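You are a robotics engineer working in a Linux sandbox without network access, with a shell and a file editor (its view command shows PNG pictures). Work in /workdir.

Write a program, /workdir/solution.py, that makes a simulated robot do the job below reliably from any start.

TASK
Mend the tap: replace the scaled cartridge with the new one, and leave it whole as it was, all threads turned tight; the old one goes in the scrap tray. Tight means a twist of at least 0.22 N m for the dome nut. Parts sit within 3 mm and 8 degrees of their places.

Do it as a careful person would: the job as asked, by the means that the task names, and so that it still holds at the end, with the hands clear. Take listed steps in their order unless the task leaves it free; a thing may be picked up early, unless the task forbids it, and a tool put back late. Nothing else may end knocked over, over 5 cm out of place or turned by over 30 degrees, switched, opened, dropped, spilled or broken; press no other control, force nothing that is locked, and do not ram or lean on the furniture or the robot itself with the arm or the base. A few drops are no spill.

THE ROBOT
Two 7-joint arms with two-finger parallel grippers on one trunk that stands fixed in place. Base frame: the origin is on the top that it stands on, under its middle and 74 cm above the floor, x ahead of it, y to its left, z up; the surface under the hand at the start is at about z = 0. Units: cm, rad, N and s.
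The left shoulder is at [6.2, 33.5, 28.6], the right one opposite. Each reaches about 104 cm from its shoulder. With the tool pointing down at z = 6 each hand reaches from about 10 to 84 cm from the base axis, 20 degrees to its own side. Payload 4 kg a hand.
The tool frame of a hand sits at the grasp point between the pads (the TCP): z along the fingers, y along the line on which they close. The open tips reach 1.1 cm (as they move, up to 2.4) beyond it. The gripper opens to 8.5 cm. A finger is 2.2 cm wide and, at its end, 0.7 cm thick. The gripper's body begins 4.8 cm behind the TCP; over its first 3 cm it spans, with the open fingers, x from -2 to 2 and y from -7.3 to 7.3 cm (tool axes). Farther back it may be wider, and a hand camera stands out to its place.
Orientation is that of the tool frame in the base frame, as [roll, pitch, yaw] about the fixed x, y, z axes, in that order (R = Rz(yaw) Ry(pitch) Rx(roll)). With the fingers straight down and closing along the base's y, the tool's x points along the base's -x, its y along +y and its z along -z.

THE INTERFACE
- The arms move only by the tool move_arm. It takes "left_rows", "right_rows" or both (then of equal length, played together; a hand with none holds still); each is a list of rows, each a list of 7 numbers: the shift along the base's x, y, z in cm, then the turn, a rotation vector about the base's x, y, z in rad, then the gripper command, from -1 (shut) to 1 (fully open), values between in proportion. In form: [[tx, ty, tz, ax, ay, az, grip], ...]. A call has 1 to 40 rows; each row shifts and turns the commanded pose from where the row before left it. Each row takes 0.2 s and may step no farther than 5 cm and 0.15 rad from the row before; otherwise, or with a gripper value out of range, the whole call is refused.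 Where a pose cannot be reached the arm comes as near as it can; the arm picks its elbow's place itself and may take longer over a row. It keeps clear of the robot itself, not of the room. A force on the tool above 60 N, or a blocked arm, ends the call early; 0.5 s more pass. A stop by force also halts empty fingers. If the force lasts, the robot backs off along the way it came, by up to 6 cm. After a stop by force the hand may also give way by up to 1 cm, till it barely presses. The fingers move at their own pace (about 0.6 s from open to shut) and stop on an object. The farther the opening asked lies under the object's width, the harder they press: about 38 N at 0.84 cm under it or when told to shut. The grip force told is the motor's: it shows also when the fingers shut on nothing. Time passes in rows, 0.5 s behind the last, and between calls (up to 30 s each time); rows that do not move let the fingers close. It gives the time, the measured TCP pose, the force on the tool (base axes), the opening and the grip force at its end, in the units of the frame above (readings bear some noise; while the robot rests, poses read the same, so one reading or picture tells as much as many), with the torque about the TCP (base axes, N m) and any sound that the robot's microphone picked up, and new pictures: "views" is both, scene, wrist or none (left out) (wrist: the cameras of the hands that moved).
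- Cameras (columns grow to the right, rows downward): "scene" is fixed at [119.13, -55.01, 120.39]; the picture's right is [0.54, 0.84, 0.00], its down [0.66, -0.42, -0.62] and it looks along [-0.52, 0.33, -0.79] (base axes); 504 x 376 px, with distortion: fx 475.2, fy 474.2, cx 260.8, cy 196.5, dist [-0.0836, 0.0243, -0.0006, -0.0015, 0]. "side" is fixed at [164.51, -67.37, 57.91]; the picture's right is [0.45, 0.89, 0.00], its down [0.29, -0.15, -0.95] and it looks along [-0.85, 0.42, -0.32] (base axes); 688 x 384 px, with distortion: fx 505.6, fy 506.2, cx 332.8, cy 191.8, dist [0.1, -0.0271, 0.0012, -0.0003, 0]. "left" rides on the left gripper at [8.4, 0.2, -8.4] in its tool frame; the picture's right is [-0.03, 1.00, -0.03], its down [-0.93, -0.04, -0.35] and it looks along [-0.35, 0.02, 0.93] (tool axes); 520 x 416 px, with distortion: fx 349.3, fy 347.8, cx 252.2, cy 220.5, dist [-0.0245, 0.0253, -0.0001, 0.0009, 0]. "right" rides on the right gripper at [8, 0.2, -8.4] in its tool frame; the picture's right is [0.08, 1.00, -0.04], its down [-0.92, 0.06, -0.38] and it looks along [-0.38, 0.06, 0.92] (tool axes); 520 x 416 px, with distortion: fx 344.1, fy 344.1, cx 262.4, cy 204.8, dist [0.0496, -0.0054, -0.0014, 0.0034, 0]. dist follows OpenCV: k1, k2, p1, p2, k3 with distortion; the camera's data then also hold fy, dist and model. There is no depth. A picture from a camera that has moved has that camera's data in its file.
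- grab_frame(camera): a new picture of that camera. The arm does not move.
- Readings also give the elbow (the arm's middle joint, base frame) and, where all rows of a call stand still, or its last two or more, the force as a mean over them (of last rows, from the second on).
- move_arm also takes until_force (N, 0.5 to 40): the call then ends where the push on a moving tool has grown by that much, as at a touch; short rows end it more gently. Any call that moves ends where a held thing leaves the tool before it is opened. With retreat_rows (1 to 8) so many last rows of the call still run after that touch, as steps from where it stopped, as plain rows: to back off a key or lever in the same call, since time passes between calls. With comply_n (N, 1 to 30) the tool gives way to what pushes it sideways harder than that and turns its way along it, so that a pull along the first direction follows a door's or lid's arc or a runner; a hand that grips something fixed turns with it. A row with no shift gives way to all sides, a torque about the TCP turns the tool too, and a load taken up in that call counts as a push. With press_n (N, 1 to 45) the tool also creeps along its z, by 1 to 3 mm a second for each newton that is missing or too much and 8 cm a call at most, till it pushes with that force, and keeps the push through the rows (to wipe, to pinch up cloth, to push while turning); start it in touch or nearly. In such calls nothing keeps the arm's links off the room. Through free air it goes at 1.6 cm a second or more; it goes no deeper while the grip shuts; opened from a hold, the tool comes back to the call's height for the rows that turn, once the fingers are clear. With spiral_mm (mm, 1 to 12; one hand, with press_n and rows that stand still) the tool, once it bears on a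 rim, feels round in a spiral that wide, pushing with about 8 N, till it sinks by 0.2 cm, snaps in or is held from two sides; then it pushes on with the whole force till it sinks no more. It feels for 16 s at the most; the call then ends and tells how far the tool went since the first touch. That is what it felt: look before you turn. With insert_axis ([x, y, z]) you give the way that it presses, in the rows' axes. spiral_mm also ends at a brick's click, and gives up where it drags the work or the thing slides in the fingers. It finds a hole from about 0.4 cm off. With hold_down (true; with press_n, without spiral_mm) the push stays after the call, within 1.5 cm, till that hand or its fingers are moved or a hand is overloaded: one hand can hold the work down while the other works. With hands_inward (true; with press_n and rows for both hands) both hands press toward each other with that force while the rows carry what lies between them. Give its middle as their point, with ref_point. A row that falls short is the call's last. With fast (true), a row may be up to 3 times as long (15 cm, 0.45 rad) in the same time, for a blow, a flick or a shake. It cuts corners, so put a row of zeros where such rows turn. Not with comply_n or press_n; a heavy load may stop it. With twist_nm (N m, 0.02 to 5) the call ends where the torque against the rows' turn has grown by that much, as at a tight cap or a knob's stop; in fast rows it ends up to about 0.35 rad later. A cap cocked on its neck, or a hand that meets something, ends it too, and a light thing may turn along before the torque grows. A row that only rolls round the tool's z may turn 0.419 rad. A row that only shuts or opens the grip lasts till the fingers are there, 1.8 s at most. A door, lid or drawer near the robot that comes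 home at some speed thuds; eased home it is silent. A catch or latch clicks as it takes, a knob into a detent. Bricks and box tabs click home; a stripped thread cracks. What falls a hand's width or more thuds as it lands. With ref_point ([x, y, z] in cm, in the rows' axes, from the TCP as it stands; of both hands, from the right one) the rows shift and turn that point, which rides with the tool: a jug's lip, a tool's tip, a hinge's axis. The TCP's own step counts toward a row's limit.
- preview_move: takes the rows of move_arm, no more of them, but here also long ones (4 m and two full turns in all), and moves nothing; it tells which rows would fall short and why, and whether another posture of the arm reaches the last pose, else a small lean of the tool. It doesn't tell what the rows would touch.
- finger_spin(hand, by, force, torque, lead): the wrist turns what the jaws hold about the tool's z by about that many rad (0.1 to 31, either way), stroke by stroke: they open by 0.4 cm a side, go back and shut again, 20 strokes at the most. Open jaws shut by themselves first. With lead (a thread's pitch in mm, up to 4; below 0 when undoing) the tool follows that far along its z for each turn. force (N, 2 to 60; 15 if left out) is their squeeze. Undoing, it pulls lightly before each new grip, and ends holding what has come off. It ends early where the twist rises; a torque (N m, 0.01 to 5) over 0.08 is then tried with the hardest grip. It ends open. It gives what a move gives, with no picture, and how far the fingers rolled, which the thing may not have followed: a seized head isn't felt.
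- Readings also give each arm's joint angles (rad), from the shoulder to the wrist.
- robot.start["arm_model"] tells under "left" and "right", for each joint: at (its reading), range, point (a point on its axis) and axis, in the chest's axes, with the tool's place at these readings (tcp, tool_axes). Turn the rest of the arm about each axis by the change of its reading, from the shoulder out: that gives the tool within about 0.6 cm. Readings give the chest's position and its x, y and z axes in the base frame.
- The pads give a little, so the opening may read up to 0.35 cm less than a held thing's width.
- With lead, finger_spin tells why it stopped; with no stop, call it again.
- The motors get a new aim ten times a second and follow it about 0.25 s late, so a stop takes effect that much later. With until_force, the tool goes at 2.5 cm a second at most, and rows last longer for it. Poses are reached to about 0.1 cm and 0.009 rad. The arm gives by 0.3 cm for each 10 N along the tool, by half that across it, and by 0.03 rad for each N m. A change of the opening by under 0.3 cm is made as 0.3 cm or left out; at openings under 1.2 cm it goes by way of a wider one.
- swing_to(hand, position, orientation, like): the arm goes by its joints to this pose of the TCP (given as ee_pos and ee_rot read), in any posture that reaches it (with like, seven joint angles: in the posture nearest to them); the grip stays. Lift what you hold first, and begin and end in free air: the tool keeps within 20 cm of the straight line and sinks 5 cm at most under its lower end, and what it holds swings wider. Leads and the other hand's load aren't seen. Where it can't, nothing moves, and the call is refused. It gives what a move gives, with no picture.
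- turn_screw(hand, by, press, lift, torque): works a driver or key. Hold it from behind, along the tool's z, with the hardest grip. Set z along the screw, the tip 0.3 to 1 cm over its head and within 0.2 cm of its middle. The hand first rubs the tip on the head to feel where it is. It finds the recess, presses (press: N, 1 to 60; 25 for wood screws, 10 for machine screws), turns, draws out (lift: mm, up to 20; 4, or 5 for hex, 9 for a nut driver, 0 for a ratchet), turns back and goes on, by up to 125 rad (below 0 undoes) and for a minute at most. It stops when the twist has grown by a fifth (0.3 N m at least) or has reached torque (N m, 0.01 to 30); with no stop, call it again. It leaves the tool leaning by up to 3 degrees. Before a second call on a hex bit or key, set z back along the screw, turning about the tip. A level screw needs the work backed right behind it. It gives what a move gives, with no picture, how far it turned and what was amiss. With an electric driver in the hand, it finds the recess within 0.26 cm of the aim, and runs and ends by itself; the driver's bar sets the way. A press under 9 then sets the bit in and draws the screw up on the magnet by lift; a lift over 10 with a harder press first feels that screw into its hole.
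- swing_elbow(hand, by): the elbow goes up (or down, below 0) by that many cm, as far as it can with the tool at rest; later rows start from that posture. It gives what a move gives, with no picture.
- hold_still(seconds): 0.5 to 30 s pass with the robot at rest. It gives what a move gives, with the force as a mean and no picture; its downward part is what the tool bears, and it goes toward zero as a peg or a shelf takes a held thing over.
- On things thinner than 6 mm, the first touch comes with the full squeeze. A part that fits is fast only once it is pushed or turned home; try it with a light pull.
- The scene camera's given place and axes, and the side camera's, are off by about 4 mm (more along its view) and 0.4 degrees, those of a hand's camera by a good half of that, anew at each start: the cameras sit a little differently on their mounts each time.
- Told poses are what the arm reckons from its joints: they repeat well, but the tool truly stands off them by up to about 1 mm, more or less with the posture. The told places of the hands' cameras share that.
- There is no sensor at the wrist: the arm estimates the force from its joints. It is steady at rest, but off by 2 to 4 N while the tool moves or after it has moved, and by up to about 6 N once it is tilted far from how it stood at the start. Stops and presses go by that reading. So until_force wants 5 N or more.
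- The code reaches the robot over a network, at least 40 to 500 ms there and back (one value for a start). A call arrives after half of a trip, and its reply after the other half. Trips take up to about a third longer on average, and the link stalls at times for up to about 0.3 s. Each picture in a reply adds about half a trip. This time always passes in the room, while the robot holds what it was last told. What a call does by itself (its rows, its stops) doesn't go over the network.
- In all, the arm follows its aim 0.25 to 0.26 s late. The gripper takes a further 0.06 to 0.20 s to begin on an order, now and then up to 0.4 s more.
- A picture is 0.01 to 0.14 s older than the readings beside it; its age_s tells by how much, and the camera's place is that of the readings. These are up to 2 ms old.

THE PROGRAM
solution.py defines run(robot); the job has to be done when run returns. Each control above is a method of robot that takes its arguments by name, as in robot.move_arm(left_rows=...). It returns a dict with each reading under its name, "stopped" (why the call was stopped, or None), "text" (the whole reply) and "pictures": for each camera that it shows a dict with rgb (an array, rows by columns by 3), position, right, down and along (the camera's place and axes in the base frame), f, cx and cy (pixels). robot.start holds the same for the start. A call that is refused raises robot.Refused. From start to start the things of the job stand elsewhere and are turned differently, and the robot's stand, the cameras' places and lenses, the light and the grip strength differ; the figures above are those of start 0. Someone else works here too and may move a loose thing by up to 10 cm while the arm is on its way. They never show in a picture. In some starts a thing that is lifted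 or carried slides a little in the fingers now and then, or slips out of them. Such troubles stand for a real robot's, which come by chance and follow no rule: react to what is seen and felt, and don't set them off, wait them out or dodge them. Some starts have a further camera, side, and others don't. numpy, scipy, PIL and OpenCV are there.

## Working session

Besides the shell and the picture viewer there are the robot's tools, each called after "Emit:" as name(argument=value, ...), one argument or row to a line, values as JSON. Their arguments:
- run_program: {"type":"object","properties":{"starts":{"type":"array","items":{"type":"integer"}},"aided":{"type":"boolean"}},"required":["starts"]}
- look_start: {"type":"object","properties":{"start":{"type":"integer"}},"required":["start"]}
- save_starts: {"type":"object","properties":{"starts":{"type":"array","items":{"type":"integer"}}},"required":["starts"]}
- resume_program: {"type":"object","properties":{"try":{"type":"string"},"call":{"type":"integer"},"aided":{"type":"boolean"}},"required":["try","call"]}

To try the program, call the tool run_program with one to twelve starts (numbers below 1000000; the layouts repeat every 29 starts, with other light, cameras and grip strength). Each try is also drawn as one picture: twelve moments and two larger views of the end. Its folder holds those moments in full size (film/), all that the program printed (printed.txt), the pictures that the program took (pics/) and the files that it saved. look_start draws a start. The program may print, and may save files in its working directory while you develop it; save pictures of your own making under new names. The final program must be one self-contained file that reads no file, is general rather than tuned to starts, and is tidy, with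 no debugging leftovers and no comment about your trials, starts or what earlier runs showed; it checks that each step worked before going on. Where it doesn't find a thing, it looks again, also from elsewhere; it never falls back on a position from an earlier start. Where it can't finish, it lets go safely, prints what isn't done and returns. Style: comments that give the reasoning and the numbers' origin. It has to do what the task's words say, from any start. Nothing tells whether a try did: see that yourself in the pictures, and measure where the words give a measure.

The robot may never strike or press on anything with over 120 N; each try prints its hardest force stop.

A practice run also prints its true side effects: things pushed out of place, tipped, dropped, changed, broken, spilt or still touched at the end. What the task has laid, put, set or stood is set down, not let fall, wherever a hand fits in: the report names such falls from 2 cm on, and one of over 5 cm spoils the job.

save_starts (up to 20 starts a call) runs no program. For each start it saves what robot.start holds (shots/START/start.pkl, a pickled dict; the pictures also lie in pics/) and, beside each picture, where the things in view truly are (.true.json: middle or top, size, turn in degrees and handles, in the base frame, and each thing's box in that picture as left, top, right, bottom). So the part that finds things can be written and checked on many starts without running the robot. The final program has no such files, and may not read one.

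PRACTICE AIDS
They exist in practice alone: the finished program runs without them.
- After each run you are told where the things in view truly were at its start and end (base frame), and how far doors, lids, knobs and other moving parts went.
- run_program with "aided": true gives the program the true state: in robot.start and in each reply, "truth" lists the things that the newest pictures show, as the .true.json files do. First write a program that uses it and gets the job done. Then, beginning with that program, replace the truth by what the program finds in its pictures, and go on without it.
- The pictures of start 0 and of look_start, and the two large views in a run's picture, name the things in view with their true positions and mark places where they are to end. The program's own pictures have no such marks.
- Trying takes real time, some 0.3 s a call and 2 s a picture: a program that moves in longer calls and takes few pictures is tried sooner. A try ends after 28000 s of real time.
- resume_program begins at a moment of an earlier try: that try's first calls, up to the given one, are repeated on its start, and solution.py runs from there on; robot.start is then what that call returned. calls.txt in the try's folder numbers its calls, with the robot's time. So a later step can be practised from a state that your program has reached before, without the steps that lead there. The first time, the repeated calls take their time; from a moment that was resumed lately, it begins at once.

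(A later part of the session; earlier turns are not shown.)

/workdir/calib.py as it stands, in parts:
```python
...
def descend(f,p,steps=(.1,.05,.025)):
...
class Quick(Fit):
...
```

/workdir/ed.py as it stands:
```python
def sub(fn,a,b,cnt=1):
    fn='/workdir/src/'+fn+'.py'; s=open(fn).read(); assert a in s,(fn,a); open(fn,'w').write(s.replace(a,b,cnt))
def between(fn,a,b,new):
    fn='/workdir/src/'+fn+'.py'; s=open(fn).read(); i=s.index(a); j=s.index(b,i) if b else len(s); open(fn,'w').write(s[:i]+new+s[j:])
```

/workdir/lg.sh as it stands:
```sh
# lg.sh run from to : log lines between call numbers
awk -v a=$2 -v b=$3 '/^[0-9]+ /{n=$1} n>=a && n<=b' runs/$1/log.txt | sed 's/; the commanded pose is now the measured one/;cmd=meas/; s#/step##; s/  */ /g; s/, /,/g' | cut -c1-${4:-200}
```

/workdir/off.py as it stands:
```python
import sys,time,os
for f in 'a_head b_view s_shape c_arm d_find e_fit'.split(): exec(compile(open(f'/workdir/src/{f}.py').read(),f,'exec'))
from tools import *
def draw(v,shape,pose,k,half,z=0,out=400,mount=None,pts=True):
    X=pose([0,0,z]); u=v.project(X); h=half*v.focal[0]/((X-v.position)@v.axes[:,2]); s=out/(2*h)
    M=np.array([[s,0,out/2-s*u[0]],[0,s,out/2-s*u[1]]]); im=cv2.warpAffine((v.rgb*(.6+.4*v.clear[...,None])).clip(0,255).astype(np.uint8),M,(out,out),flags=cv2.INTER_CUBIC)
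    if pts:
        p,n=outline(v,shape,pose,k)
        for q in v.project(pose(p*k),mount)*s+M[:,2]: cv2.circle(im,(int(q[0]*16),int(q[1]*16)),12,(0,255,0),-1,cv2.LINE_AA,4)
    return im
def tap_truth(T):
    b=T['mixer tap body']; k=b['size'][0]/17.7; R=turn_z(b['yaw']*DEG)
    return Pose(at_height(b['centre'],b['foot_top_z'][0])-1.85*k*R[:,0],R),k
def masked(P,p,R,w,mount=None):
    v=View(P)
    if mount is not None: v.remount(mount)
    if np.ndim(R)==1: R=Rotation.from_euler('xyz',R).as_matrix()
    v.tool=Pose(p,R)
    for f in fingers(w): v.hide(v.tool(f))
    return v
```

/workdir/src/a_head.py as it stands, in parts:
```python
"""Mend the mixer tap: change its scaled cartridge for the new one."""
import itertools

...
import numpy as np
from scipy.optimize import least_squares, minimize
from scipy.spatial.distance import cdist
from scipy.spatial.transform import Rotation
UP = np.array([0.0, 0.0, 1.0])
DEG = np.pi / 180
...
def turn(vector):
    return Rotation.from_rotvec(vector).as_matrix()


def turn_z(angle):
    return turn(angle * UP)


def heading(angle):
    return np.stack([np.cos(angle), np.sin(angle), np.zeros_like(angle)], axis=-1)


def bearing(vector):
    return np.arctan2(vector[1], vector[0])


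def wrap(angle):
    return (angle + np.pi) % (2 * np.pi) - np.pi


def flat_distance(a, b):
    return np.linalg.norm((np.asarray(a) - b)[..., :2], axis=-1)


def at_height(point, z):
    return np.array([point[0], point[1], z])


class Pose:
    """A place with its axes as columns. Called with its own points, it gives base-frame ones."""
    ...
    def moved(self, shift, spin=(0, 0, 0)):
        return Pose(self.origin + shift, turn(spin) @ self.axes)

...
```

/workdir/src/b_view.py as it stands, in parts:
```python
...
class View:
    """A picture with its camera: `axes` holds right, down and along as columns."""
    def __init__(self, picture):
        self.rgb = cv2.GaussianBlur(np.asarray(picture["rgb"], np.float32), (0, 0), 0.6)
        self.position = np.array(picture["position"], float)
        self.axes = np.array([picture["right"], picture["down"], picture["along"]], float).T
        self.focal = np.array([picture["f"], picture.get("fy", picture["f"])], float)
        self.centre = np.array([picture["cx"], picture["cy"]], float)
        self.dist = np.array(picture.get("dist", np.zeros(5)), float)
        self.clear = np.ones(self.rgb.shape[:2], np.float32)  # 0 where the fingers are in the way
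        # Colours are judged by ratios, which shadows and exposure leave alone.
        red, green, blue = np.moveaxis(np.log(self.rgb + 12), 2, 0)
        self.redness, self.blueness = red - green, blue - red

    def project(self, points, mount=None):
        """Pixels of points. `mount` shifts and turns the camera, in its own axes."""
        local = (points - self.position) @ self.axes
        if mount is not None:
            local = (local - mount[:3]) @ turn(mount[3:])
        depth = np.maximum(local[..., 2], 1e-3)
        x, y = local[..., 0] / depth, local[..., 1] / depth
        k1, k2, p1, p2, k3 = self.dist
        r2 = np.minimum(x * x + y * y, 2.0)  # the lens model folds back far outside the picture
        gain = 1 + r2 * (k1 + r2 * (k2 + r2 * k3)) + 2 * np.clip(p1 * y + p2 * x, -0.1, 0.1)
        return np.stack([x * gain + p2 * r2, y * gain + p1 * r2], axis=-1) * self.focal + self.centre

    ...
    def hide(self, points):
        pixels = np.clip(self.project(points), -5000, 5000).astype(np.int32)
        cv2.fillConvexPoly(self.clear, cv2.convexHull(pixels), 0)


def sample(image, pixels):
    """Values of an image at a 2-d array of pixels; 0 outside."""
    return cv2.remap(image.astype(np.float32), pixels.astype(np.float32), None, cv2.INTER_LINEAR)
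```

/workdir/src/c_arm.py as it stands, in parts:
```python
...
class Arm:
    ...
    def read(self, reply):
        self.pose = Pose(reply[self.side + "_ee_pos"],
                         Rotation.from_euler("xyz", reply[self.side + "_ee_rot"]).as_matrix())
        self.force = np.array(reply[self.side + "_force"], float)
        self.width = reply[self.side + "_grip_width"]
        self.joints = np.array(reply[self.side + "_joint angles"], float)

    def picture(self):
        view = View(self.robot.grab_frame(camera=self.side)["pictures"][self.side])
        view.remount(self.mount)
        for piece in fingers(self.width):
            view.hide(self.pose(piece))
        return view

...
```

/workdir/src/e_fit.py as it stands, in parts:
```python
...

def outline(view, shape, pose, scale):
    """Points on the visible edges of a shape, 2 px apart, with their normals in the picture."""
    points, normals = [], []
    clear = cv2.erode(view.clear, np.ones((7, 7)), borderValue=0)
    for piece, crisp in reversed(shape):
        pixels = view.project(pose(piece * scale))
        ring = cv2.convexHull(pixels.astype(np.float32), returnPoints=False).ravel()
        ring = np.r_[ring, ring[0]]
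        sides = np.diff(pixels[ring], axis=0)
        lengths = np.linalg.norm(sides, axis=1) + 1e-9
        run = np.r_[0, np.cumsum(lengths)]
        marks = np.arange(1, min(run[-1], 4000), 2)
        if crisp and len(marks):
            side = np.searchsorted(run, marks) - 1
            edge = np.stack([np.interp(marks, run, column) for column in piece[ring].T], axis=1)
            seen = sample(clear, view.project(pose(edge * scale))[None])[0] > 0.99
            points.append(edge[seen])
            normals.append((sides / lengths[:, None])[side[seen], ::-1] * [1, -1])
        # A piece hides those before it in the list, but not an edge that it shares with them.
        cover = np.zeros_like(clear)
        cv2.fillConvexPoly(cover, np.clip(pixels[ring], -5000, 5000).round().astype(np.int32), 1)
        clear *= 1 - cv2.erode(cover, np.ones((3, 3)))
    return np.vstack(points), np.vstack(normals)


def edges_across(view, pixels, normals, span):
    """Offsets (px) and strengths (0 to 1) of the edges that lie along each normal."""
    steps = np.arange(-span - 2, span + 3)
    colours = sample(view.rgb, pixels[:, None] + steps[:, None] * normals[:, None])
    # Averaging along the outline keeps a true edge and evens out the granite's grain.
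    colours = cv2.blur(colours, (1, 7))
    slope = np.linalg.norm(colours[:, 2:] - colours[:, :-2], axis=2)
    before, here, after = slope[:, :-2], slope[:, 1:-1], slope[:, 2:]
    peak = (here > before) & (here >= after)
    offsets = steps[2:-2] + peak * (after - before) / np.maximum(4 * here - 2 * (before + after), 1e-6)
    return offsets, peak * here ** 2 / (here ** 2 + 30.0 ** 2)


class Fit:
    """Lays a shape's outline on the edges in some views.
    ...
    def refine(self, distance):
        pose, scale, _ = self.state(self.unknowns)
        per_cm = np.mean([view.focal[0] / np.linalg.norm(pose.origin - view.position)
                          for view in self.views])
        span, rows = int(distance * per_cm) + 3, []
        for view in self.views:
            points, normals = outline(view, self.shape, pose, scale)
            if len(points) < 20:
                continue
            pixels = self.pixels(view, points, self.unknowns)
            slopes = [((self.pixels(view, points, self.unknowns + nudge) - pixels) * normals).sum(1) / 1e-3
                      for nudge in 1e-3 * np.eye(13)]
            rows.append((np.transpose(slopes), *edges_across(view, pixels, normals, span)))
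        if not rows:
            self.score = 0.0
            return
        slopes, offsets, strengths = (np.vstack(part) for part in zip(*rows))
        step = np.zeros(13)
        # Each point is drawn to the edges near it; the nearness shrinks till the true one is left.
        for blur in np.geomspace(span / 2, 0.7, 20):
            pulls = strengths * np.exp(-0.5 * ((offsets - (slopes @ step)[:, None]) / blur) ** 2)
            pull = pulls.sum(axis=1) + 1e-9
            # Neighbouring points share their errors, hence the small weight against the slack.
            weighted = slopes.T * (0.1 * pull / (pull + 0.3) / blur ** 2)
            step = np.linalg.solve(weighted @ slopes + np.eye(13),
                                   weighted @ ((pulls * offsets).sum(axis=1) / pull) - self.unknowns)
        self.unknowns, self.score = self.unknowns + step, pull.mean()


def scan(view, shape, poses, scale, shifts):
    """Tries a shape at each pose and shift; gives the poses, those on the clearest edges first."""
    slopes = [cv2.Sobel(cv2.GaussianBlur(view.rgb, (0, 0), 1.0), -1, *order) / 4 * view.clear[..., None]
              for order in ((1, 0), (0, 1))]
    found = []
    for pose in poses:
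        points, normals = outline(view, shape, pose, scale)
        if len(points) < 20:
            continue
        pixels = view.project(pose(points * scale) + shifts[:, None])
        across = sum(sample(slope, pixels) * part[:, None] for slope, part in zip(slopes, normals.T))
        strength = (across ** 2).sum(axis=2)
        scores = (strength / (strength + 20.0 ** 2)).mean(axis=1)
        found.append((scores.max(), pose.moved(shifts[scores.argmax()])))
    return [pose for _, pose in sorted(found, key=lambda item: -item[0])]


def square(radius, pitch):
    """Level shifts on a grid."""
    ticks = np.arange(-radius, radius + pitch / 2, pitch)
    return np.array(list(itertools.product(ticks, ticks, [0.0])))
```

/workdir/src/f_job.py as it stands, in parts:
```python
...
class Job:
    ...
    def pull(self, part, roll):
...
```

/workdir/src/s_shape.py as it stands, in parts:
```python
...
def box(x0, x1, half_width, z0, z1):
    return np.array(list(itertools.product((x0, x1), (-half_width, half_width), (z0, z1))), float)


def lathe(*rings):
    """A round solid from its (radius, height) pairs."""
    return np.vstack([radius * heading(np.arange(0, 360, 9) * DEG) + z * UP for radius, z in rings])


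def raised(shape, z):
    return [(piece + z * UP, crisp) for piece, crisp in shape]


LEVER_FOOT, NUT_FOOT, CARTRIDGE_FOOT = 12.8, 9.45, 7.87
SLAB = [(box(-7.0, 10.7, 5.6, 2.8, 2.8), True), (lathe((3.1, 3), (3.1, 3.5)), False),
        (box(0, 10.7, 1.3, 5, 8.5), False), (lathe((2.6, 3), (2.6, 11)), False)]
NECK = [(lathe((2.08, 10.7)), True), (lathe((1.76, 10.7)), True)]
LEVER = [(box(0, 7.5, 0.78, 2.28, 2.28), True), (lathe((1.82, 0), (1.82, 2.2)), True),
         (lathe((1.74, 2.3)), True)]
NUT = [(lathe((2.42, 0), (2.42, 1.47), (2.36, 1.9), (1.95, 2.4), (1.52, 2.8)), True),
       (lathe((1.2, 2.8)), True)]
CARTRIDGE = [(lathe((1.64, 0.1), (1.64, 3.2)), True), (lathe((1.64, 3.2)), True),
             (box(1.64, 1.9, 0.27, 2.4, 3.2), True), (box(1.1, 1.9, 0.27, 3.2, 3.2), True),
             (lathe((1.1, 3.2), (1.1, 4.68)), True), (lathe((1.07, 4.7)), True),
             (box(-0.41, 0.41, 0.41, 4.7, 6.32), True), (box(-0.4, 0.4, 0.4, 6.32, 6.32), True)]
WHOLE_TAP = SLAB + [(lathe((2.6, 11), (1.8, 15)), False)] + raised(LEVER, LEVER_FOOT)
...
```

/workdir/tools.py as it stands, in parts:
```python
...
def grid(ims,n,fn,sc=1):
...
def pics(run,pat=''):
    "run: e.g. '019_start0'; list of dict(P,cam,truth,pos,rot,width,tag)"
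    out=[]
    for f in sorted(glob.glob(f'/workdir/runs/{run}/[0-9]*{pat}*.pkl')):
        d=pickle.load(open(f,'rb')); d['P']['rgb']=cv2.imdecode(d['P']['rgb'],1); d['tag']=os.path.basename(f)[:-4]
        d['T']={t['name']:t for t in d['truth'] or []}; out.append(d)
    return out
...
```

View /workdir/v/a.png

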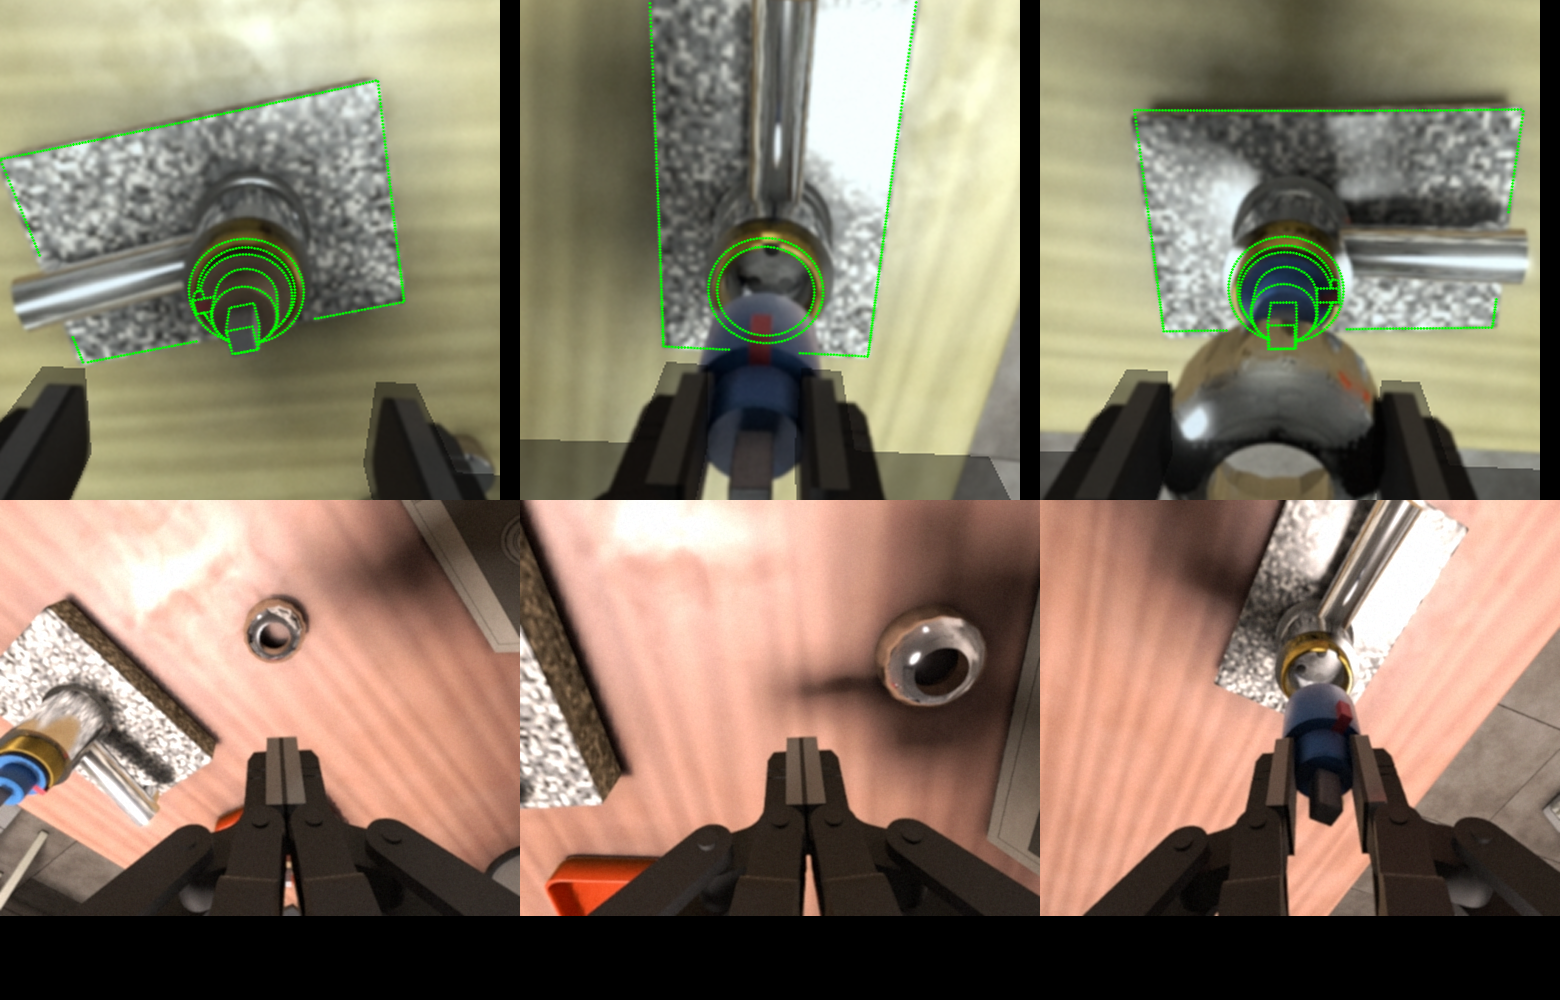

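```bash
cd /workdir && cat calib.py | head -40; cat > ds.py <<'E'
# data set of aided pictures with truth
from off import *
MS=[0.2,0.2,0.25,0.004,0.004,0.004]
def part_truth(t,k,kind):
    c=np.array(t['centre']); R=turn_z(t['yaw']*DEG); dx={'lever':2.84,'nut':0,'cart':0.13}[kind]*k
    return Pose(at_height(c-dx*R[:,0],t['foot_top_z'][0]),R)
def run_data(run,whole=None,slab=None):
    D=pics(run); T={}
    for d in D:
        T={**T,**{n:t for n,t in d['T'].items() if 'centre' in t}}; d['TT']=T
    M=[d for d in D if d['tag'].endswith('_measure_tap')]
    vs=[masked(d['P'],d['pos'],d['rot'],d['width']) for d in M]
    P,k=tap_truth(M[-1]['TT']); sl=[1,1,1,0,0,.1,.05]
    r=Fit(vs,slab or SLAB,Pose(at_height(P.origin+[.3,-.3,0],0),turn_z(.03)@P.axes),1.04,sl,1.5)
    f=Fit(vs,whole or WHOLE_TAP,r.pose,r.scale,sl+MS,.6)
    later=[d for d in D if d['cam']==M[0]['cam'] and d['tag']>=M[0]['tag']]
    for d in later: d['v']=masked(d['P'],d['pos'],d['rot'],d['width'],f.mount)
    return f,P,k,later
def on_tap(T):
    P,k=tap_truth(T); o=[]
    for n,z in (('new cartridge',CARTRIDGE_FOOT),('scaled cartridge',CARTRIDGE_FOOT),('dome nut',NUT_FOOT),('tap lever',LEVER_FOOT)):
        if n in T and abs(T[n]['foot_top_z'][0]-P.origin[2]-z*k)<.7: o.append(n)
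    return 3 if 'tap lever' in o else 2 if 'dome nut' in o else len(o)
RUNS=['020_start0','020_start1','020_start5','020_start8']+['021_start%d'%i for i in (0,1,2,3,4,17)]
E
cat > t1.py <<'E'
from ds import *
f,P,k,L=run_data('021_start2')
def spout(r,z0,z1,x1): 
    ring=lathe((r,0))[:,[2,0,1]]
    return np.vstack([ring+[1.5,0,z0],ring+[x1,0,z1]])
sh=[(box(-7,10.7,5.6,0,2.8),True),SLAB[0],SLAB[1],(spout(1.15,6.3,7,10.5),True),SLAB[3]]
grid([draw(d['v'],sh,f.pose,f.scale,12,6,500) for d in L[:6]],3,'v/a.png')
E
python t1.py
```

```text
from off import *
def descend(f,p,steps=(.1,.05,.025)):
    p=dict(p); best=f(p)
    for st in steps:
        for rep in range(2):
            for n in p:
                for sg in(1,-1):
                    moved=False
                    while True:
                        q=dict(p); q[n]=round(p[n]+sg*st,3); v=f(q)
                        if v>best+1e-4: best,p,moved=v,q,True
                        else: break
                    if moved: break
        print(round(best,3),p,flush=True)
    return p
class Quick(Fit):
    def __init__(self, views, shape, pose, scale, slack, search):
        self.views, self.shape, self.first, self.first_scale = views, shape, pose, scale
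        self.slack = np.r_[slack, np.zeros(13 - len(slack))]; self.unknowns=np.zeros(13); self.refine(search); self.pose, self.scale, self.mount = self.state(self.unknowns)
def true_k(T):
    ref={'mixer tap body':[17.7,11.2,10.72],'tap lever':[9.28,3.64,2.33],'new cartridge':[3.55,3.28,6.32],'dome nut':[4.84,4.84,2.8]}
    a=np.concatenate([T[n]['size'] for n in ref if n in T]); b=np.concatenate([ref[n] for n in ref if n in T]); return a@b/(b@b)
```

View /workdir/v/a.png

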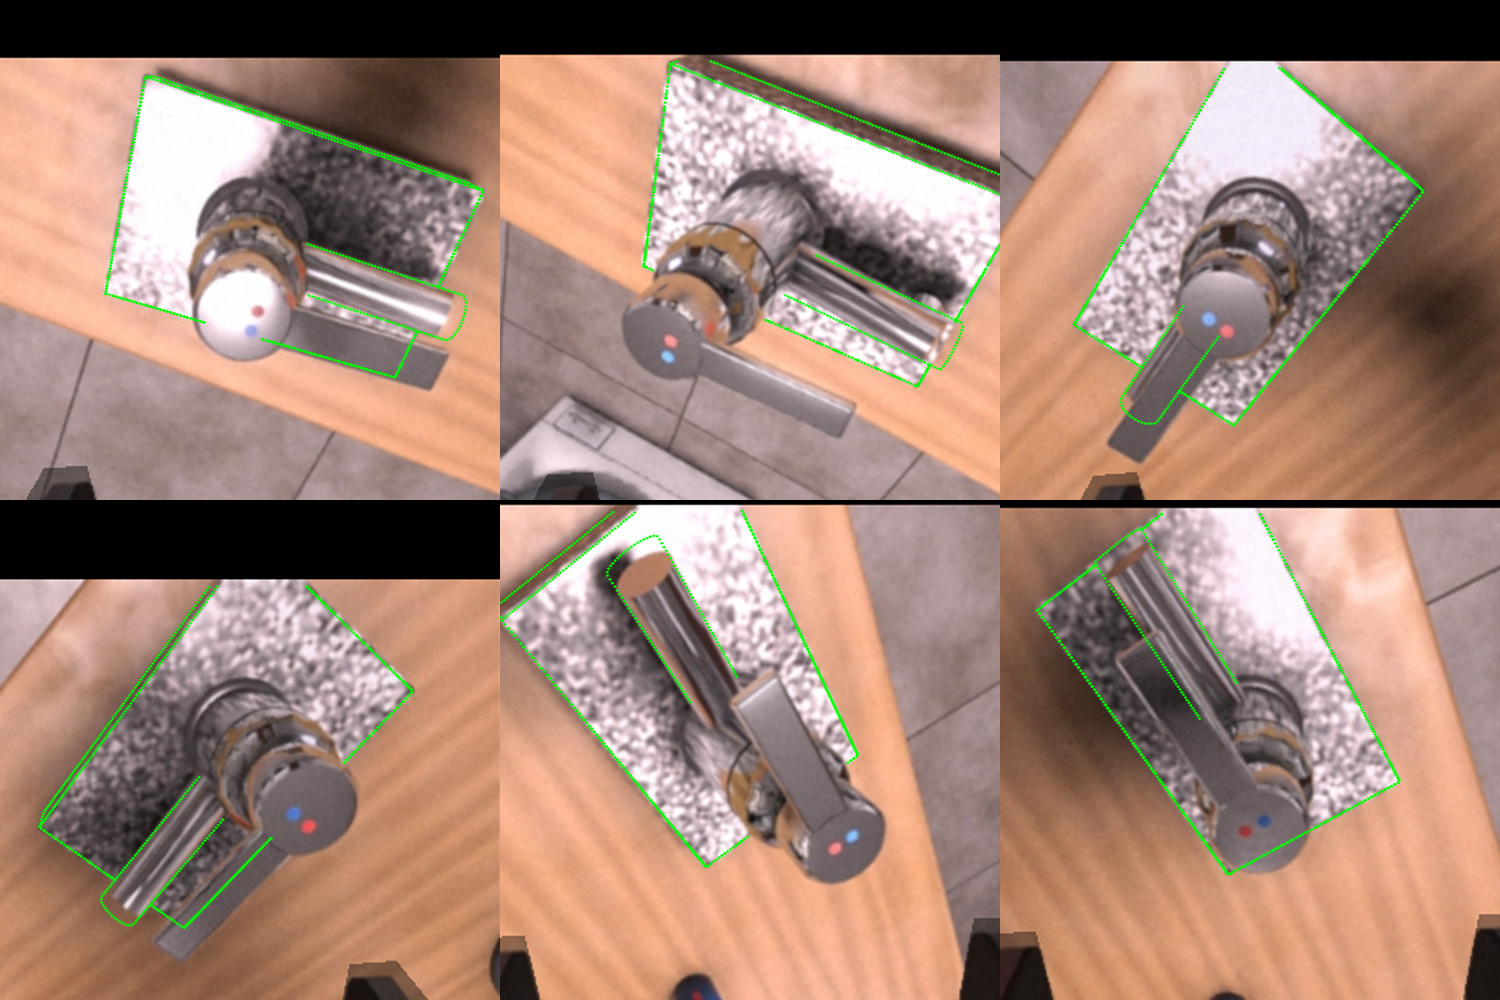

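```bash
cd /workdir && cat > t1.py <<'E'
from ds import *
from calib import descend,Quick
R=[run_data(r) for r in ('021_start0','021_start2','021_start3','021_start4','020_start8')]
def spout(r,z0,z1,x1): 
    ring=lathe((r,0))[:,[2,0,1]]@turn([0,np.arctan2(z1-z0,x1-1.5),0])
    return np.vstack([ring+[1.5,0,z0],ring+[x1,0,z1]])
def sc(p):
    sh=[(spout(**p),True),SLAB[3]]+[(a,False) for a,b in WHOLE_TAP[4:]]
    return np.mean([Quick([d['v'] for d in L[:6]],sh,f.pose,f.scale,[0],.05).score for f,P,k,L in R])
descend(sc,dict(r=1.05,z0=5.8,z1=7.0,x1=10.0),(.2,.1,.04))
E
time python t1.py
```

```text
0.369 {'r': 0.85, 'z0': 5.6, 'z1': 7.0, 'x1': 10.0}
0.415 {'r': 0.75, 'z0': 5.5, 'z1': 7.3, 'x1': 9.9}
0.44 {'r': 0.79, 'z0': 5.42, 'z1': 7.3, 'x1': 9.9}
real	0m8.943s
user	0m7.764s
sys	0m1.027s
```

```bash
cd /workdir && cat > t1.py <<'E'
import ds,off
from ds import *
def spout(r,z0,z1,x1): 
    ring=lathe((r,0))[:,[2,0,1]]@turn([0,np.arctan2(z1-z0,x1-1.5),0])
    return np.vstack([ring+[1.5,0,z0],ring+[x1,0,z1]])
V={'base':SLAB,'hull':[(box(-7,10.7,5.6,0,2.8),True)]+SLAB,
 'sp':[SLAB[0],SLAB[1],(spout(1.0,5.45,7.25,9.9),True),SLAB[3]],
 'hull+sp':[(box(-7,10.7,5.6,0,2.8),True),SLAB[0],SLAB[1],(spout(1.0,5.45,7.25,9.9),True),SLAB[3]]}
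init=View.__init__
def space(mode):
    def f(s,p):
        init(s,p)
        if mode:
            a,c=mode; x=(np.log(s.rgb+a)*(130+a) if a else s.rgb); m=x.mean(2,keepdims=True); s.rgb=(m+c*(x-m)).astype(np.float32)
    View.__init__=f
rng=np.random.default_rng(0)
for mode in (None,(40,1),(40,2.5),(0,2.5)):
  space(mode); R=[run_data(r) for r in RUNS if r not in('020_start1','020_start0')]
  print(mode,'measure',np.round([np.r_[f.pose.origin-P.origin,f.scale-k,f.score] for f,P,k,L in R],2).T.tolist())
  for name,S_ in V.items():
    E=[];N=[]; rng=np.random.default_rng(0)
    for f,P,k,L in R:
        for d in L:
            if 'check_tap' not in d['tag'] or int(d['tag'][:3])>36: continue
            Q,_=tap_truth(d['TT']); n=on_tap(d['TT']); v=d['v']
            for nm,sh,kind in (('new cartridge',CARTRIDGE,'cart'),('scaled cartridge',CARTRIDGE,'cart'),('dome nut',NUT,'nut'),('tap lever',LEVER,'lever')):
                t=d['TT'].get(nm)
                if t and t['centre'][2]>15.5:
                    for pc,_ in sh: v.hide(part_truth(t,k,kind)(pc*k))
            sh=S_+[NECK,NECK+raised(CARTRIDGE[1:],CARTRIDGE_FOOT),raised(NUT,NUT_FOOT),raised(NUT[:1],NUT_FOOT)+raised(LEVER,LEVER_FOOT)][n]
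            g=Pose(at_height(Q.origin+rng.normal(0,.15,3),f.pose.origin[2]),turn_z(rng.normal(0,.015))@Q.axes)
            F=Fit([v],sh,g,f.scale,[.5,.5,0,0,0,.05],.7)
            E.append([flat_distance(F.pose.origin,Q.origin),abs(wrap(F.pose.yaw-Q.yaw))/DEG,F.score,F.score/f.score])
            N.append(Fit([v],sh,g.moved(1.5*heading(rng.uniform(0,7))),f.scale,[.5,.5,0,0,0,.05],.7).score/f.score)
    E=np.array(E); print('  ',name,len(E),'pos',np.percentile(E[:,0],[50,90,100]).round(2),'yaw',np.percentile(E[:,1],[50,90,100]).round(1),'score',np.percentile(E[:,2],[0,10,50]).round(2),'rel',np.percentile(E[:,3],[0,10,50]).round(2),'null',np.percentile(N,[50,90,100]).round(2),flush=True)
E
time python t1.py
```

```text
None measure [[0.04, -0.06, 0.0, 0.05, 0.03, 0.01, -0.06, -0.09], [0.11, -0.03, 0.05, 0.04, -0.04, -0.0, 0.02, -0.01], [-0.1, 0.06, -0.02, 0.08, 0.13, -0.02, 0.02, 0.15], [-0.02, -0.01, -0.01, -0.01, -0.01, -0.01, -0.02, -0.01], [0.5, 0.55, 0.39, 0.43, 0.46, 0.43, 0.44, 0.44]]
   base 58 pos [0.07 0.14 0.28] yaw [0.3 0.8 1.4] score [0.21 0.28 0.38] rel [0.53 0.68 0.88] null [0.35 0.61 0.66]
   hull 58 pos [0.07 0.15 0.19] yaw [0.3 0.7 1. ] score [0.23 0.28 0.37] rel [0.59 0.68 0.84] null [0.39 0.66 0.79]
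   sp 58 pos [0.07 0.13 0.33] yaw [0.4 0.9 1.2] score [0.23 0.3  0.38] rel [0.59 0.71 0.87] null [0.35 0.6  0.67]
   hull+sp 58 pos [0.07 0.13 0.19] yaw [0.3 0.7 1. ] score [0.22 0.29 0.37] rel [0.56 0.69 0.84] null [0.38 0.62 0.72]
(40, 1) measure [[0.04, -0.07, 0.01, 0.04, 0.03, 0.01, -0.05, -0.1], [0.1, -0.04, 0.05, 0.05, -0.02, -0.03, 0.01, -0.01], [-0.15, 0.04, -0.06, 0.01, 0.11, -0.11, -0.06, 0.1], [-0.01, -0.01, -0.01, -0.0, -0.01, -0.01, -0.02, -0.01], [0.46, 0.54, 0.37, 0.41, 0.44, 0.39, 0.43, 0.46]]
   base 58 pos [0.08 0.15 0.38] yaw [0.3 0.8 1.2] score [0.25 0.33 0.4 ] rel [0.61 0.8  0.93] null [0.38 0.66 0.76]
   hull 58 pos [0.07 0.14 0.19] yaw [0.3 0.8 1.1] score [0.27 0.32 0.37] rel [0.68 0.78 0.9 ] null [0.42 0.7  0.76]
   sp 58 pos [0.08 0.14 0.35] yaw [0.3 0.9 1.4] score [0.27 0.31 0.4 ] rel [0.66 0.78 0.94] null [0.39 0.65 0.84]
   hull+sp 58 pos [0.08 0.15 0.22] yaw [0.3 0.8 1.3] score [0.26 0.3  0.37] rel [0.67 0.73 0.9 ] null [0.4  0.68 0.78]
(40, 2.5) measure [[0.04, -0.07, 0.04, 0.04, 0.02, 0.0, -0.01, -0.1], [0.1, -0.04, 0.06, 0.05, -0.01, -0.02, -0.0, -0.02], [-0.15, 0.04, -0.1, 0.05, 0.12, -0.09, -0.14, 0.06], [-0.01, -0.01, -0.01, -0.0, -0.01, -0.0, -0.01, -0.0], [0.51, 0.56, 0.39, 0.44, 0.5, 0.44, 0.49, 0.49]]
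   base 58 pos [0.07 0.14 0.21] yaw [0.3 0.8 1. ] score [0.29 0.38 0.47] rel [0.65 0.86 1.01] null [0.37 0.66 0.77]
   hull 58 pos [0.08 0.13 0.17] yaw [0.3 0.7 1. ] score [0.31 0.38 0.46] rel [0.69 0.85 0.99] null [0.41 0.71 0.85]
   sp 58 pos [0.07 0.15 0.32] yaw [0.4 0.9 1.1] score [0.31 0.38 0.46] rel [0.69 0.82 0.97] null [0.38 0.62 0.8 ]
   hull+sp 58 pos [0.07 0.13 0.17] yaw [0.4 0.8 1.2] score [0.3  0.37 0.44] rel [0.68 0.79 0.97] null [0.4  0.66 0.78]
(0, 2.5) measure [[0.04, -0.06, 0.03, 0.05, 0.03, 0.02, -0.01, -0.1], [0.1, -0.03, 0.05, 0.05, -0.02, -0.0, 0.01, -0.01], [-0.09, 0.07, -0.04, 0.1, 0.16, -0.03, -0.06, 0.12], [-0.01, -0.01, -0.01, -0.01, -0.01, -0.01, -0.02, -0.01], [0.55, 0.57, 0.41, 0.46, 0.52, 0.48, 0.5, 0.47]]
   base 58 pos [0.07 0.13 0.17] yaw [0.3 0.6 0.9] score [0.25 0.34 0.43] rel [0.54 0.75 0.94] null [0.32 0.64 0.74]
   hull 58 pos [0.07 0.13 0.17] yaw [0.3 0.6 1. ] score [0.29 0.34 0.44] rel [0.64 0.75 0.92] null [0.39 0.69 0.85]
   sp 58 pos [0.08 0.13 0.21] yaw [0.3 0.9 1.1] score [0.26 0.35 0.43] rel [0.59 0.74 0.92] null [0.34 0.59 0.71]
   hull+sp 58 pos [0.07 0.13 0.16] yaw [0.3 0.7 1.3] score [0.28 0.34 0.43] rel [0.61 0.73 0.9 ] null [0.38 0.64 0.71]
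real	1m4.558s
user	1m1.205s
sys	0m2.472s
```

```bash
cd /workdir && python - <<'E'
from ed import *
sub('b_view','''        self.redness, self.blueness = red - green, blue - red
''','''        self.redness, self.blueness = red - green, blue - red
        # For edges, shade counts as much as light, and hue more than brightness.
        tones = 170 * np.log(self.rgb + 40)
        self.tones = 2.5 * tones - 1.5 * tones.mean(axis=2, keepdims=True)
''')
sub('e_fit','colours = sample(view.rgb,','colours = sample(view.tones,')
sub('b_view','''    def project(self''','''    @functools.cached_property
    def slopes(self):
        """How the tones change along the rows and down the columns."""
        smooth = cv2.GaussianBlur(self.tones, (0, 0), 1.0)
        return [cv2.Sobel(smooth, -1, *order) / 4 for order in ((1, 0), (0, 1))]

    def project(self''')
sub('a_head','import itertools','import functools\nimport itertools')
sub('a_head','from scipy.optimize import least_squares, minimize\n','')
between('e_fit','def outline','    for piece, crisp','''def outline(view, shape, pose, scale, masked=True):
    """Points on the visible edges of a shape, 2 px apart, with their normals in the picture."""
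    points, normals = [np.zeros((0, 3))], [np.zeros((0, 2))]
    clear = cv2.erode(np.maximum(view.clear, not masked), np.ones((7, 7)), borderValue=0)
''')
between('e_fit','def scan','def square','''def scan(view, shape, poses, scale, shifts):
    """Tries a shape at each pose and shift; gives the poses, those on the clearest edges first."""
    found = []
    for pose in poses:
        points, normals = (part[::2] for part in outline(view, shape, pose, scale, masked=False))
        if len(points) < 10:
            continue
        pixels = view.project(pose(points * scale) + shifts[:, None])
        across = sum(sample(slope, pixels) * part[:, None] for slope, part in zip(view.slopes, normals.T))
        strength = (cv2.blur(across, (4, 1)) ** 2).sum(axis=2)
        seen = sample(view.clear, pixels)
        # A shape that is mostly hidden must not win on the little that shows.
        scores = (seen * strength / (strength + 20.0 ** 2)).sum(axis=1) / (seen.sum(axis=1) + 25)
        found.append((scores.max(), pose.moved(shifts[scores.argmax()])))
    return [pose for _, pose in sorted(found, key=lambda item: -item[0])]


''')
sub('s_shape','SLAB = [(box(-7.0, 10.7, 5.6, 2.8, 2.8), True), ','SLAB = [(box(-7.0, 10.7, 5.6, 0, 2.8), True), (box(-7.0, 10.7, 5.6, 2.8, 2.8), True),\n        ')
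sub('e_fit','self.unknowns + step, pull.mean()','self.unknowns + step, pull.sum() / (len(pull) + 15)')
E
cat > t1.py <<'E'
from ds import *
ROUND={'lever':LEVER[1:],'nut':NUT,'cart':[CARTRIDGE[i] for i in (0,1,4,5)]}
def wide(v,kind,sh,c,k):
    tiles=[Pose(c+s,np.eye(3)) for s in square(12,4)]
    fits=[]
    for place in scan(v,ROUND[kind],tiles,k,square(2,.16))[:3]:
        yaws=[0] if kind=='nut' else range(0,360,6)
        for p in scan(v,sh,[place.moved(0,y*DEG*UP) for y in yaws],k,square(.6,.12))[:8 if kind=='cart' else 2]:
            fits.append(Fit([v],sh,p,k,[.3,.3,0,0,0,.1],.3))
    return sorted(fits,key=lambda f:-f.score)
ALL=(('new cartridge',CARTRIDGE,'cart'),('scaled cartridge',CARTRIDGE,'cart'),('dome nut',NUT,'nut'),('tap lever',LEVER,'lever'))
for r in RUNS[3:-1]:
    f,P,k,L=run_data(r); print(r,round(f.score,2),(f.pose.origin-P.origin).round(2),round(f.scale-k,3))
    for i,d in enumerate(L):
        if 'fetch' not in d['tag']: continue
        nm,sh,kind=ALL[0 if 'cartridge' in d['tag'] else 2 if 'nut' in d['tag'] else 3]; v=d['v']; T=d['TT']
        Q=tap_truth(T)[0]
        for pc,_ in WHOLE_TAP[:6]: v.hide(Q(pc*k))
        for n2,s2,k2 in ALL:
            if n2!=nm and n2 in T:
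                for pc,_ in s2: v.hide(part_truth(T[n2],k,k2)(pc*k))
        G=part_truth(T[nm],k,kind); t=time.time(); F=wide(v,kind,sh,at_height(G.origin+[3.3,-2.1,0],f.pose.origin[2]),f.scale)
        oth=[x.score for x in F if flat_distance(x.pose.origin,G.origin)>.5 or (kind!='nut' and abs(wrap(x.pose.yaw-G.yaw))>.3)]; dt=time.time()-t
        for pc,_ in sh: v.hide(G(pc*k*1.1))
        N=wide(v,kind,sh,at_height(G.origin,f.pose.origin[2]),f.scale)
        print('  ',d['tag'][:3],kind,round(d['pos'][2]),'score %.2f other %.2f null %.2f'%(F[0].score,max(oth,default=0),N[0].score),(F[0].pose.origin-G.origin)[:2].round(2),round(wrap(F[0].pose.yaw-G.yaw)/DEG,1) if kind!='nut' else '',round(dt,1))
E
time python t1.py
```

```text
020_start8 0.55 [-0.07 -0.04  0.04] -0.011
   024 cart 21 score 0.61 other 0.60 null 0.25 [-0.04 -0.07] 14.4 1.7
021_start0 0.39 [ 0.04  0.06 -0.1 ] -0.009
   026 cart 20 score 0.56 other 0.53 null 0.52 [-0.02  0.08] -0.4 1.8
   027 cart 13 score 0.56 other 0.54 null 0.53 [-0.04  0.06] 0.4 1.8
   030 nut 20 score 0.53 other 0.20 null 0.07 [-0.04  0.09]  0.3
   031 nut 9 score 0.60 other 0.60 null 0.60 [-6.2   0.28]  0.4
   035 lever 20 score 0.44 other 0.42 null 0.40 [0.06 0.01] -0.0 0.9
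   036 lever 10 score 0.45 other 0.35 null 0.00 [0.1  0.08] 1.1 1.1
021_start1 0.44 [0.04 0.05 0.08] -0.003
021_start2 0.52 [-0.   -0.01  0.23] -0.012
   026 cart 19 score 0.62 other 0.59 null 0.29 [0.01 0.02] -0.2 1.6
   027 cart 12 score 0.67 other 0.65 null 0.11 [0.04 0.01] -1.0 1.9
   030 nut 19 score 0.61 other 0.17 null 0.09 [-0.01 -0.03]  0.3
   031 nut 9 score 0.47 other 0.14 null 0.47 [ 0.03 -0.08]  0.3
021_start3 0.45 [-0.   -0.01  0.01] -0.007
   026 cart 20 score 0.54 other 0.52 null 0.26 [ 0.03 -0.  ] 7.7 2.0
   027 cart 12 score 0.59 other 0.53 null 0.00 [0.03 0.07] -0.6 2.2
   030 nut 20 score 0.43 other 0.28 null 0.00 [ 0.03 -0.11]  0.3
   031 nut 9 score 0.52 other 0.00 null 0.19 [-0.03 -0.05]  0.3
021_start4 0.51 [-0.01  0.   -0.09] -0.013
   026 cart 20 score 0.63 other 0.58 null 0.00 [ 0.07 -0.04] -1.9 1.9
real	0m40.874s
user	0m38.342s
sys	0m0.625s
```

```bash
cd /workdir && cat > t2.py <<'E'
exec(open('t1.py').read().split('for r in RUNS')[0])
ims=[]
for r in RUNS[3:-1]:
    f,P,k,L=run_data(r)
    for i,d in enumerate(L):
        if 'fetch' not in d['tag']: continue
        nm,sh,kind=ALL[0 if 'cartridge' in d['tag'] else 2 if 'nut' in d['tag'] else 3]; v=d['v']; T=d['TT']
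        G=part_truth(T[nm],k,kind)
        if kind=='cart':
            F=wide(v,kind,sh,at_height(G.origin,f.pose.origin[2]),f.scale)[0]
            yaws=np.arange(0,360,3)*DEG; ring=F.pose.origin+f.scale*(np.array([1.3,1.5])[:,None,None]*heading(yaws)+3.2*UP)
            w=sample(-v.blueness,v.project(ring)).mean(0); w2=sample(v.redness,v.project(ring)).mean(0)
            sm=lambda w: sum(np.roll(w,i) for i in range(-3,4))/7
            print(r,d['tag'][:3],[(round(wrap(yaws[sm(x).argmax()]-G.yaw)/DEG),round(float(sm(x).max()-np.median(x)),2)) for x in (w,w2)],round(wrap(bearing(v.position-G.origin)-G.yaw)/DEG))
            ims.append(draw(v,sh,F.pose,f.scale,3.5,3,250,pts=False))
        if r=='021_start0' and d['tag'][:3] in('026','031'):
            Q=tap_truth(T)[0]
            for pc,_ in WHOLE_TAP[:6]: v.hide(Q(pc*k))
            for pc,_ in sh: v.hide(G(pc*k*1.1))
            N=wide(v,kind,sh,at_height(G.origin,f.pose.origin[2]),f.scale)[0]
            ims.append(draw(v,sh,N.pose,f.scale,8,1,250))
grid(ims,5,'v/a.png')
E
python t2.py
```

```text
020_start8 024 [(17, 0.24), (14, 0.13)] -160
021_start0 026 [(0, 0.66), (0, 0.49)] 45
021_start0 027 [(0, 1.11), (0, 0.88)] -1
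021_start2 026 [(30, 0.46), (30, 0.21)] -150
021_start2 027 [(0, 1.36), (0, 1.15)] 1
021_start3 026 [(23, 0.24), (23, 0.1)] -158
021_start3 027 [(-1, 1.14), (-1, 0.95)] 41
021_start4 026 [(-2, 0.54), (-2, 0.36)] 163
```

View /workdir/v/a.png

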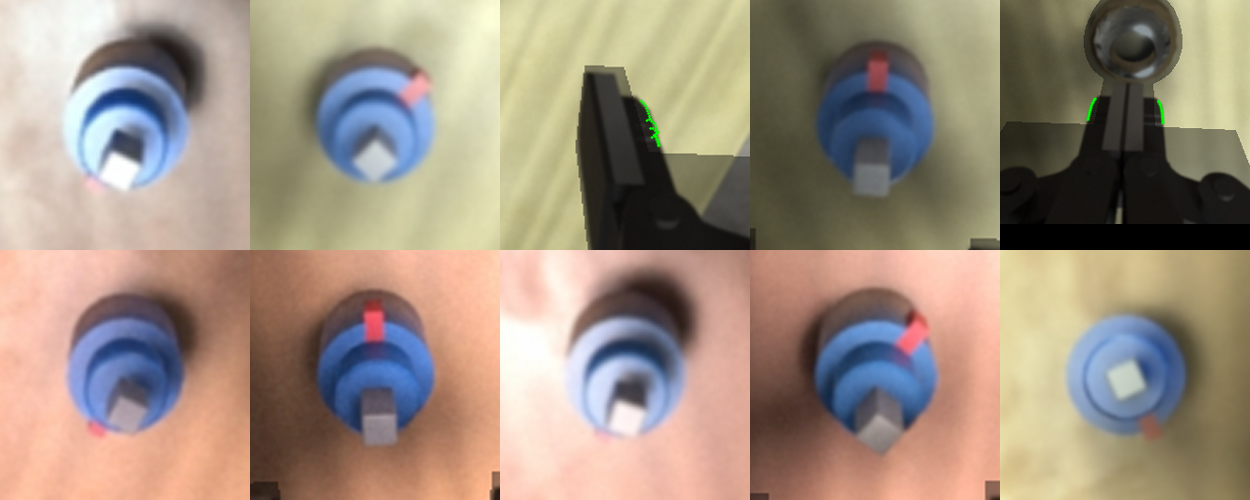

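```bash
cd /workdir && sh lg.sh 021_start0 194 209 330; sh lg.sh 021_start2 203 208 330; grep -h "## hold" runs/021_start*/log.txt | tr '\n' ' '
```

```text
194 387.7 put_on/move r [56.64,-16.71,17.08] roll 17.8 F [-0.5,0.7,-0.5] T 0.12 w 2.23 
195 390.1 feel/move r [56.75,-16.78,16.0] roll 17.8 F [0.4,2.6,-0.4] T 0.15 w 2.23 {'until_force': 7} 
## put_on new cartridge 2.48
196 397.0 fit_cartridge/feel_round r [56.72,-16.81,13.65] roll 17.7 F [-0.9,1.0,-2.2] T 0.16 w 2.23 {'press_n': 20,'spiral_mm': 4} ['the right tool went since the first touch: [-0.01,-0.03,-2.35]','stopped in row 1 (right hand): it sank and bears again,or is held from two sides;cmd=meas']
## spiral new cartridge 0.13
197 398.0 fit_cartridge r [56.73,-16.81,13.65] roll 17.7 F [-4.2,-0.1,7.9] T 0.14 w 2.23 {'press_n': 20} 
## press 0.13
198 399.1 fit_cartridge/move r [56.73,-16.81,13.65] roll 17.7 F [-4.0,0.1,7.8] T 0.13 w 2.23 
199 400.9 release/jaws r [56.73,-16.81,13.64] roll 17.7 F [-0.9,1.4,-2.5] T 0.15 w 3.89 
200 402.8 rise/move r [56.72,-16.79,19.27] roll 17.7 F [-1.1,2.7,-2.1] T 0.01 w 3.89 
201 404.2 gauge/jaws r [56.74,-16.78,19.24] roll 17.7 F [-1.7,2.6,-1.0] T -0.06 w 0.0 
202 405.5 gauge/move r [56.63,-16.71,17.36] roll 17.7 F [-0.7,2.4,-0.5] T 0.04 w 0.0 
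203 407.6 feel/move r [56.69,-16.72,16.65] roll 17.7 F [-0.3,0.7,-0.2] T 0.01 w 0.0 {'until_force': 7} 
## gauge new cartridge 16.65 0.18
204 408.6 fit_cartridge/push_home r [56.72,-16.72,16.64] roll 17.7 F [-2.3,1.0,8.0] T -0.03 w 0.0 {'press_n': 42} 
205 409.9 push_home/move r [56.71,-16.73,17.08] roll 17.7 F [-0.7,1.8,-1.2] T -0.1 w 0.0 
206 410.9 gauge/jaws r [56.71,-16.72,17.03] roll 17.7 F [-0.6,1.8,-1.3] T -0.11 w 0.0 
207 412.0 gauge/move r [56.67,-16.74,17.38] roll 17.7 F [1.1,1.7,-2.5] T -0.04 w 0.0 
208 414.0 feel/move r [56.69,-16.74,16.66] roll 17.7 F [-2.6,2.3,0.4] T 0.12 w 0.0 {'until_force': 7} 
## gauge new cartridge 16.66 0.19
## HOME new cartridge 0.01
209 415.4 rise/move r [56.64,-16.72,19.85] roll 17.7 F [-0.4,1.7,-1.9] T 0.06 w 0.0 
203 360.3 put_on/move l [29.13,2.3,16.59] roll 88.3 F [0.2,0.2,-1.2] T 0.13 w 2.24 
204 362.7 feel/move l [29.14,2.39,14.91] roll 88.3 F [-1.4,1.2,-3.7] T -0.18 w 2.24 {'until_force': 7} 
## put_on new cartridge 1.9
205 366.2 fit_cartridge/feel_round l [29.18,2.47,13.17] roll 88.3 F [-0.8,2.0,0.1] T 0.02 w 2.24 {'press_n': 20,'spiral_mm': 4} ['the left tool went since the first touch: [0.02,0.13,-1.49]','stopped in row 1 (left hand): it sank and bears again,or is held from two sides;cmd=meas']
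## spiral new cartridge 0.16
206 367.0 fit_cartridge l [29.19,2.46,13.14] roll 88.2 F [-2.4,4.3,12.5] T -0.04 w 2.24 {'press_n': 20} 
## press 0.13
207 367.8 fit_cartridge/move l [29.19,2.46,13.14] roll 88.2 F [-2.5,4.2,12.5] T -0.06 w 2.24 
208 369.2 release/jaws l [29.19,2.47,13.13] roll 88.2 F [-0.6,1.1,-0.7] T -0.07 w 3.8 
## hold 65 0 0.63 [5.94, 9.93, 9.7, 12.73] ## hold 55 0 0.33 [5.65, 8.95, 8.24, 13.9] ## hold 225 0 0.27 [6.02, 9.21, 8.69, 28.25] ## hold 245 0 0.11 [6.21, 9.4, 10.03, 13.82] ## hold 240 0 0.02 [5.28, 9.34, 9.38, 31.25] ## hold 210 0 0.38 [6.1, 9.6, 8.44, 28.48] ## hold 110 0 0.4 [6.56, 9.95, 10.39, 8.57] ## hold 115 0 0.24 [5.68, 8.93, 9.91, 9.58] ## hold 115 0 0.4 [5.9, 9.92, 9.84, 17.32] ## hold 115 0 0.37 [5.67, 8.97, 7.89, 17.8] 
```

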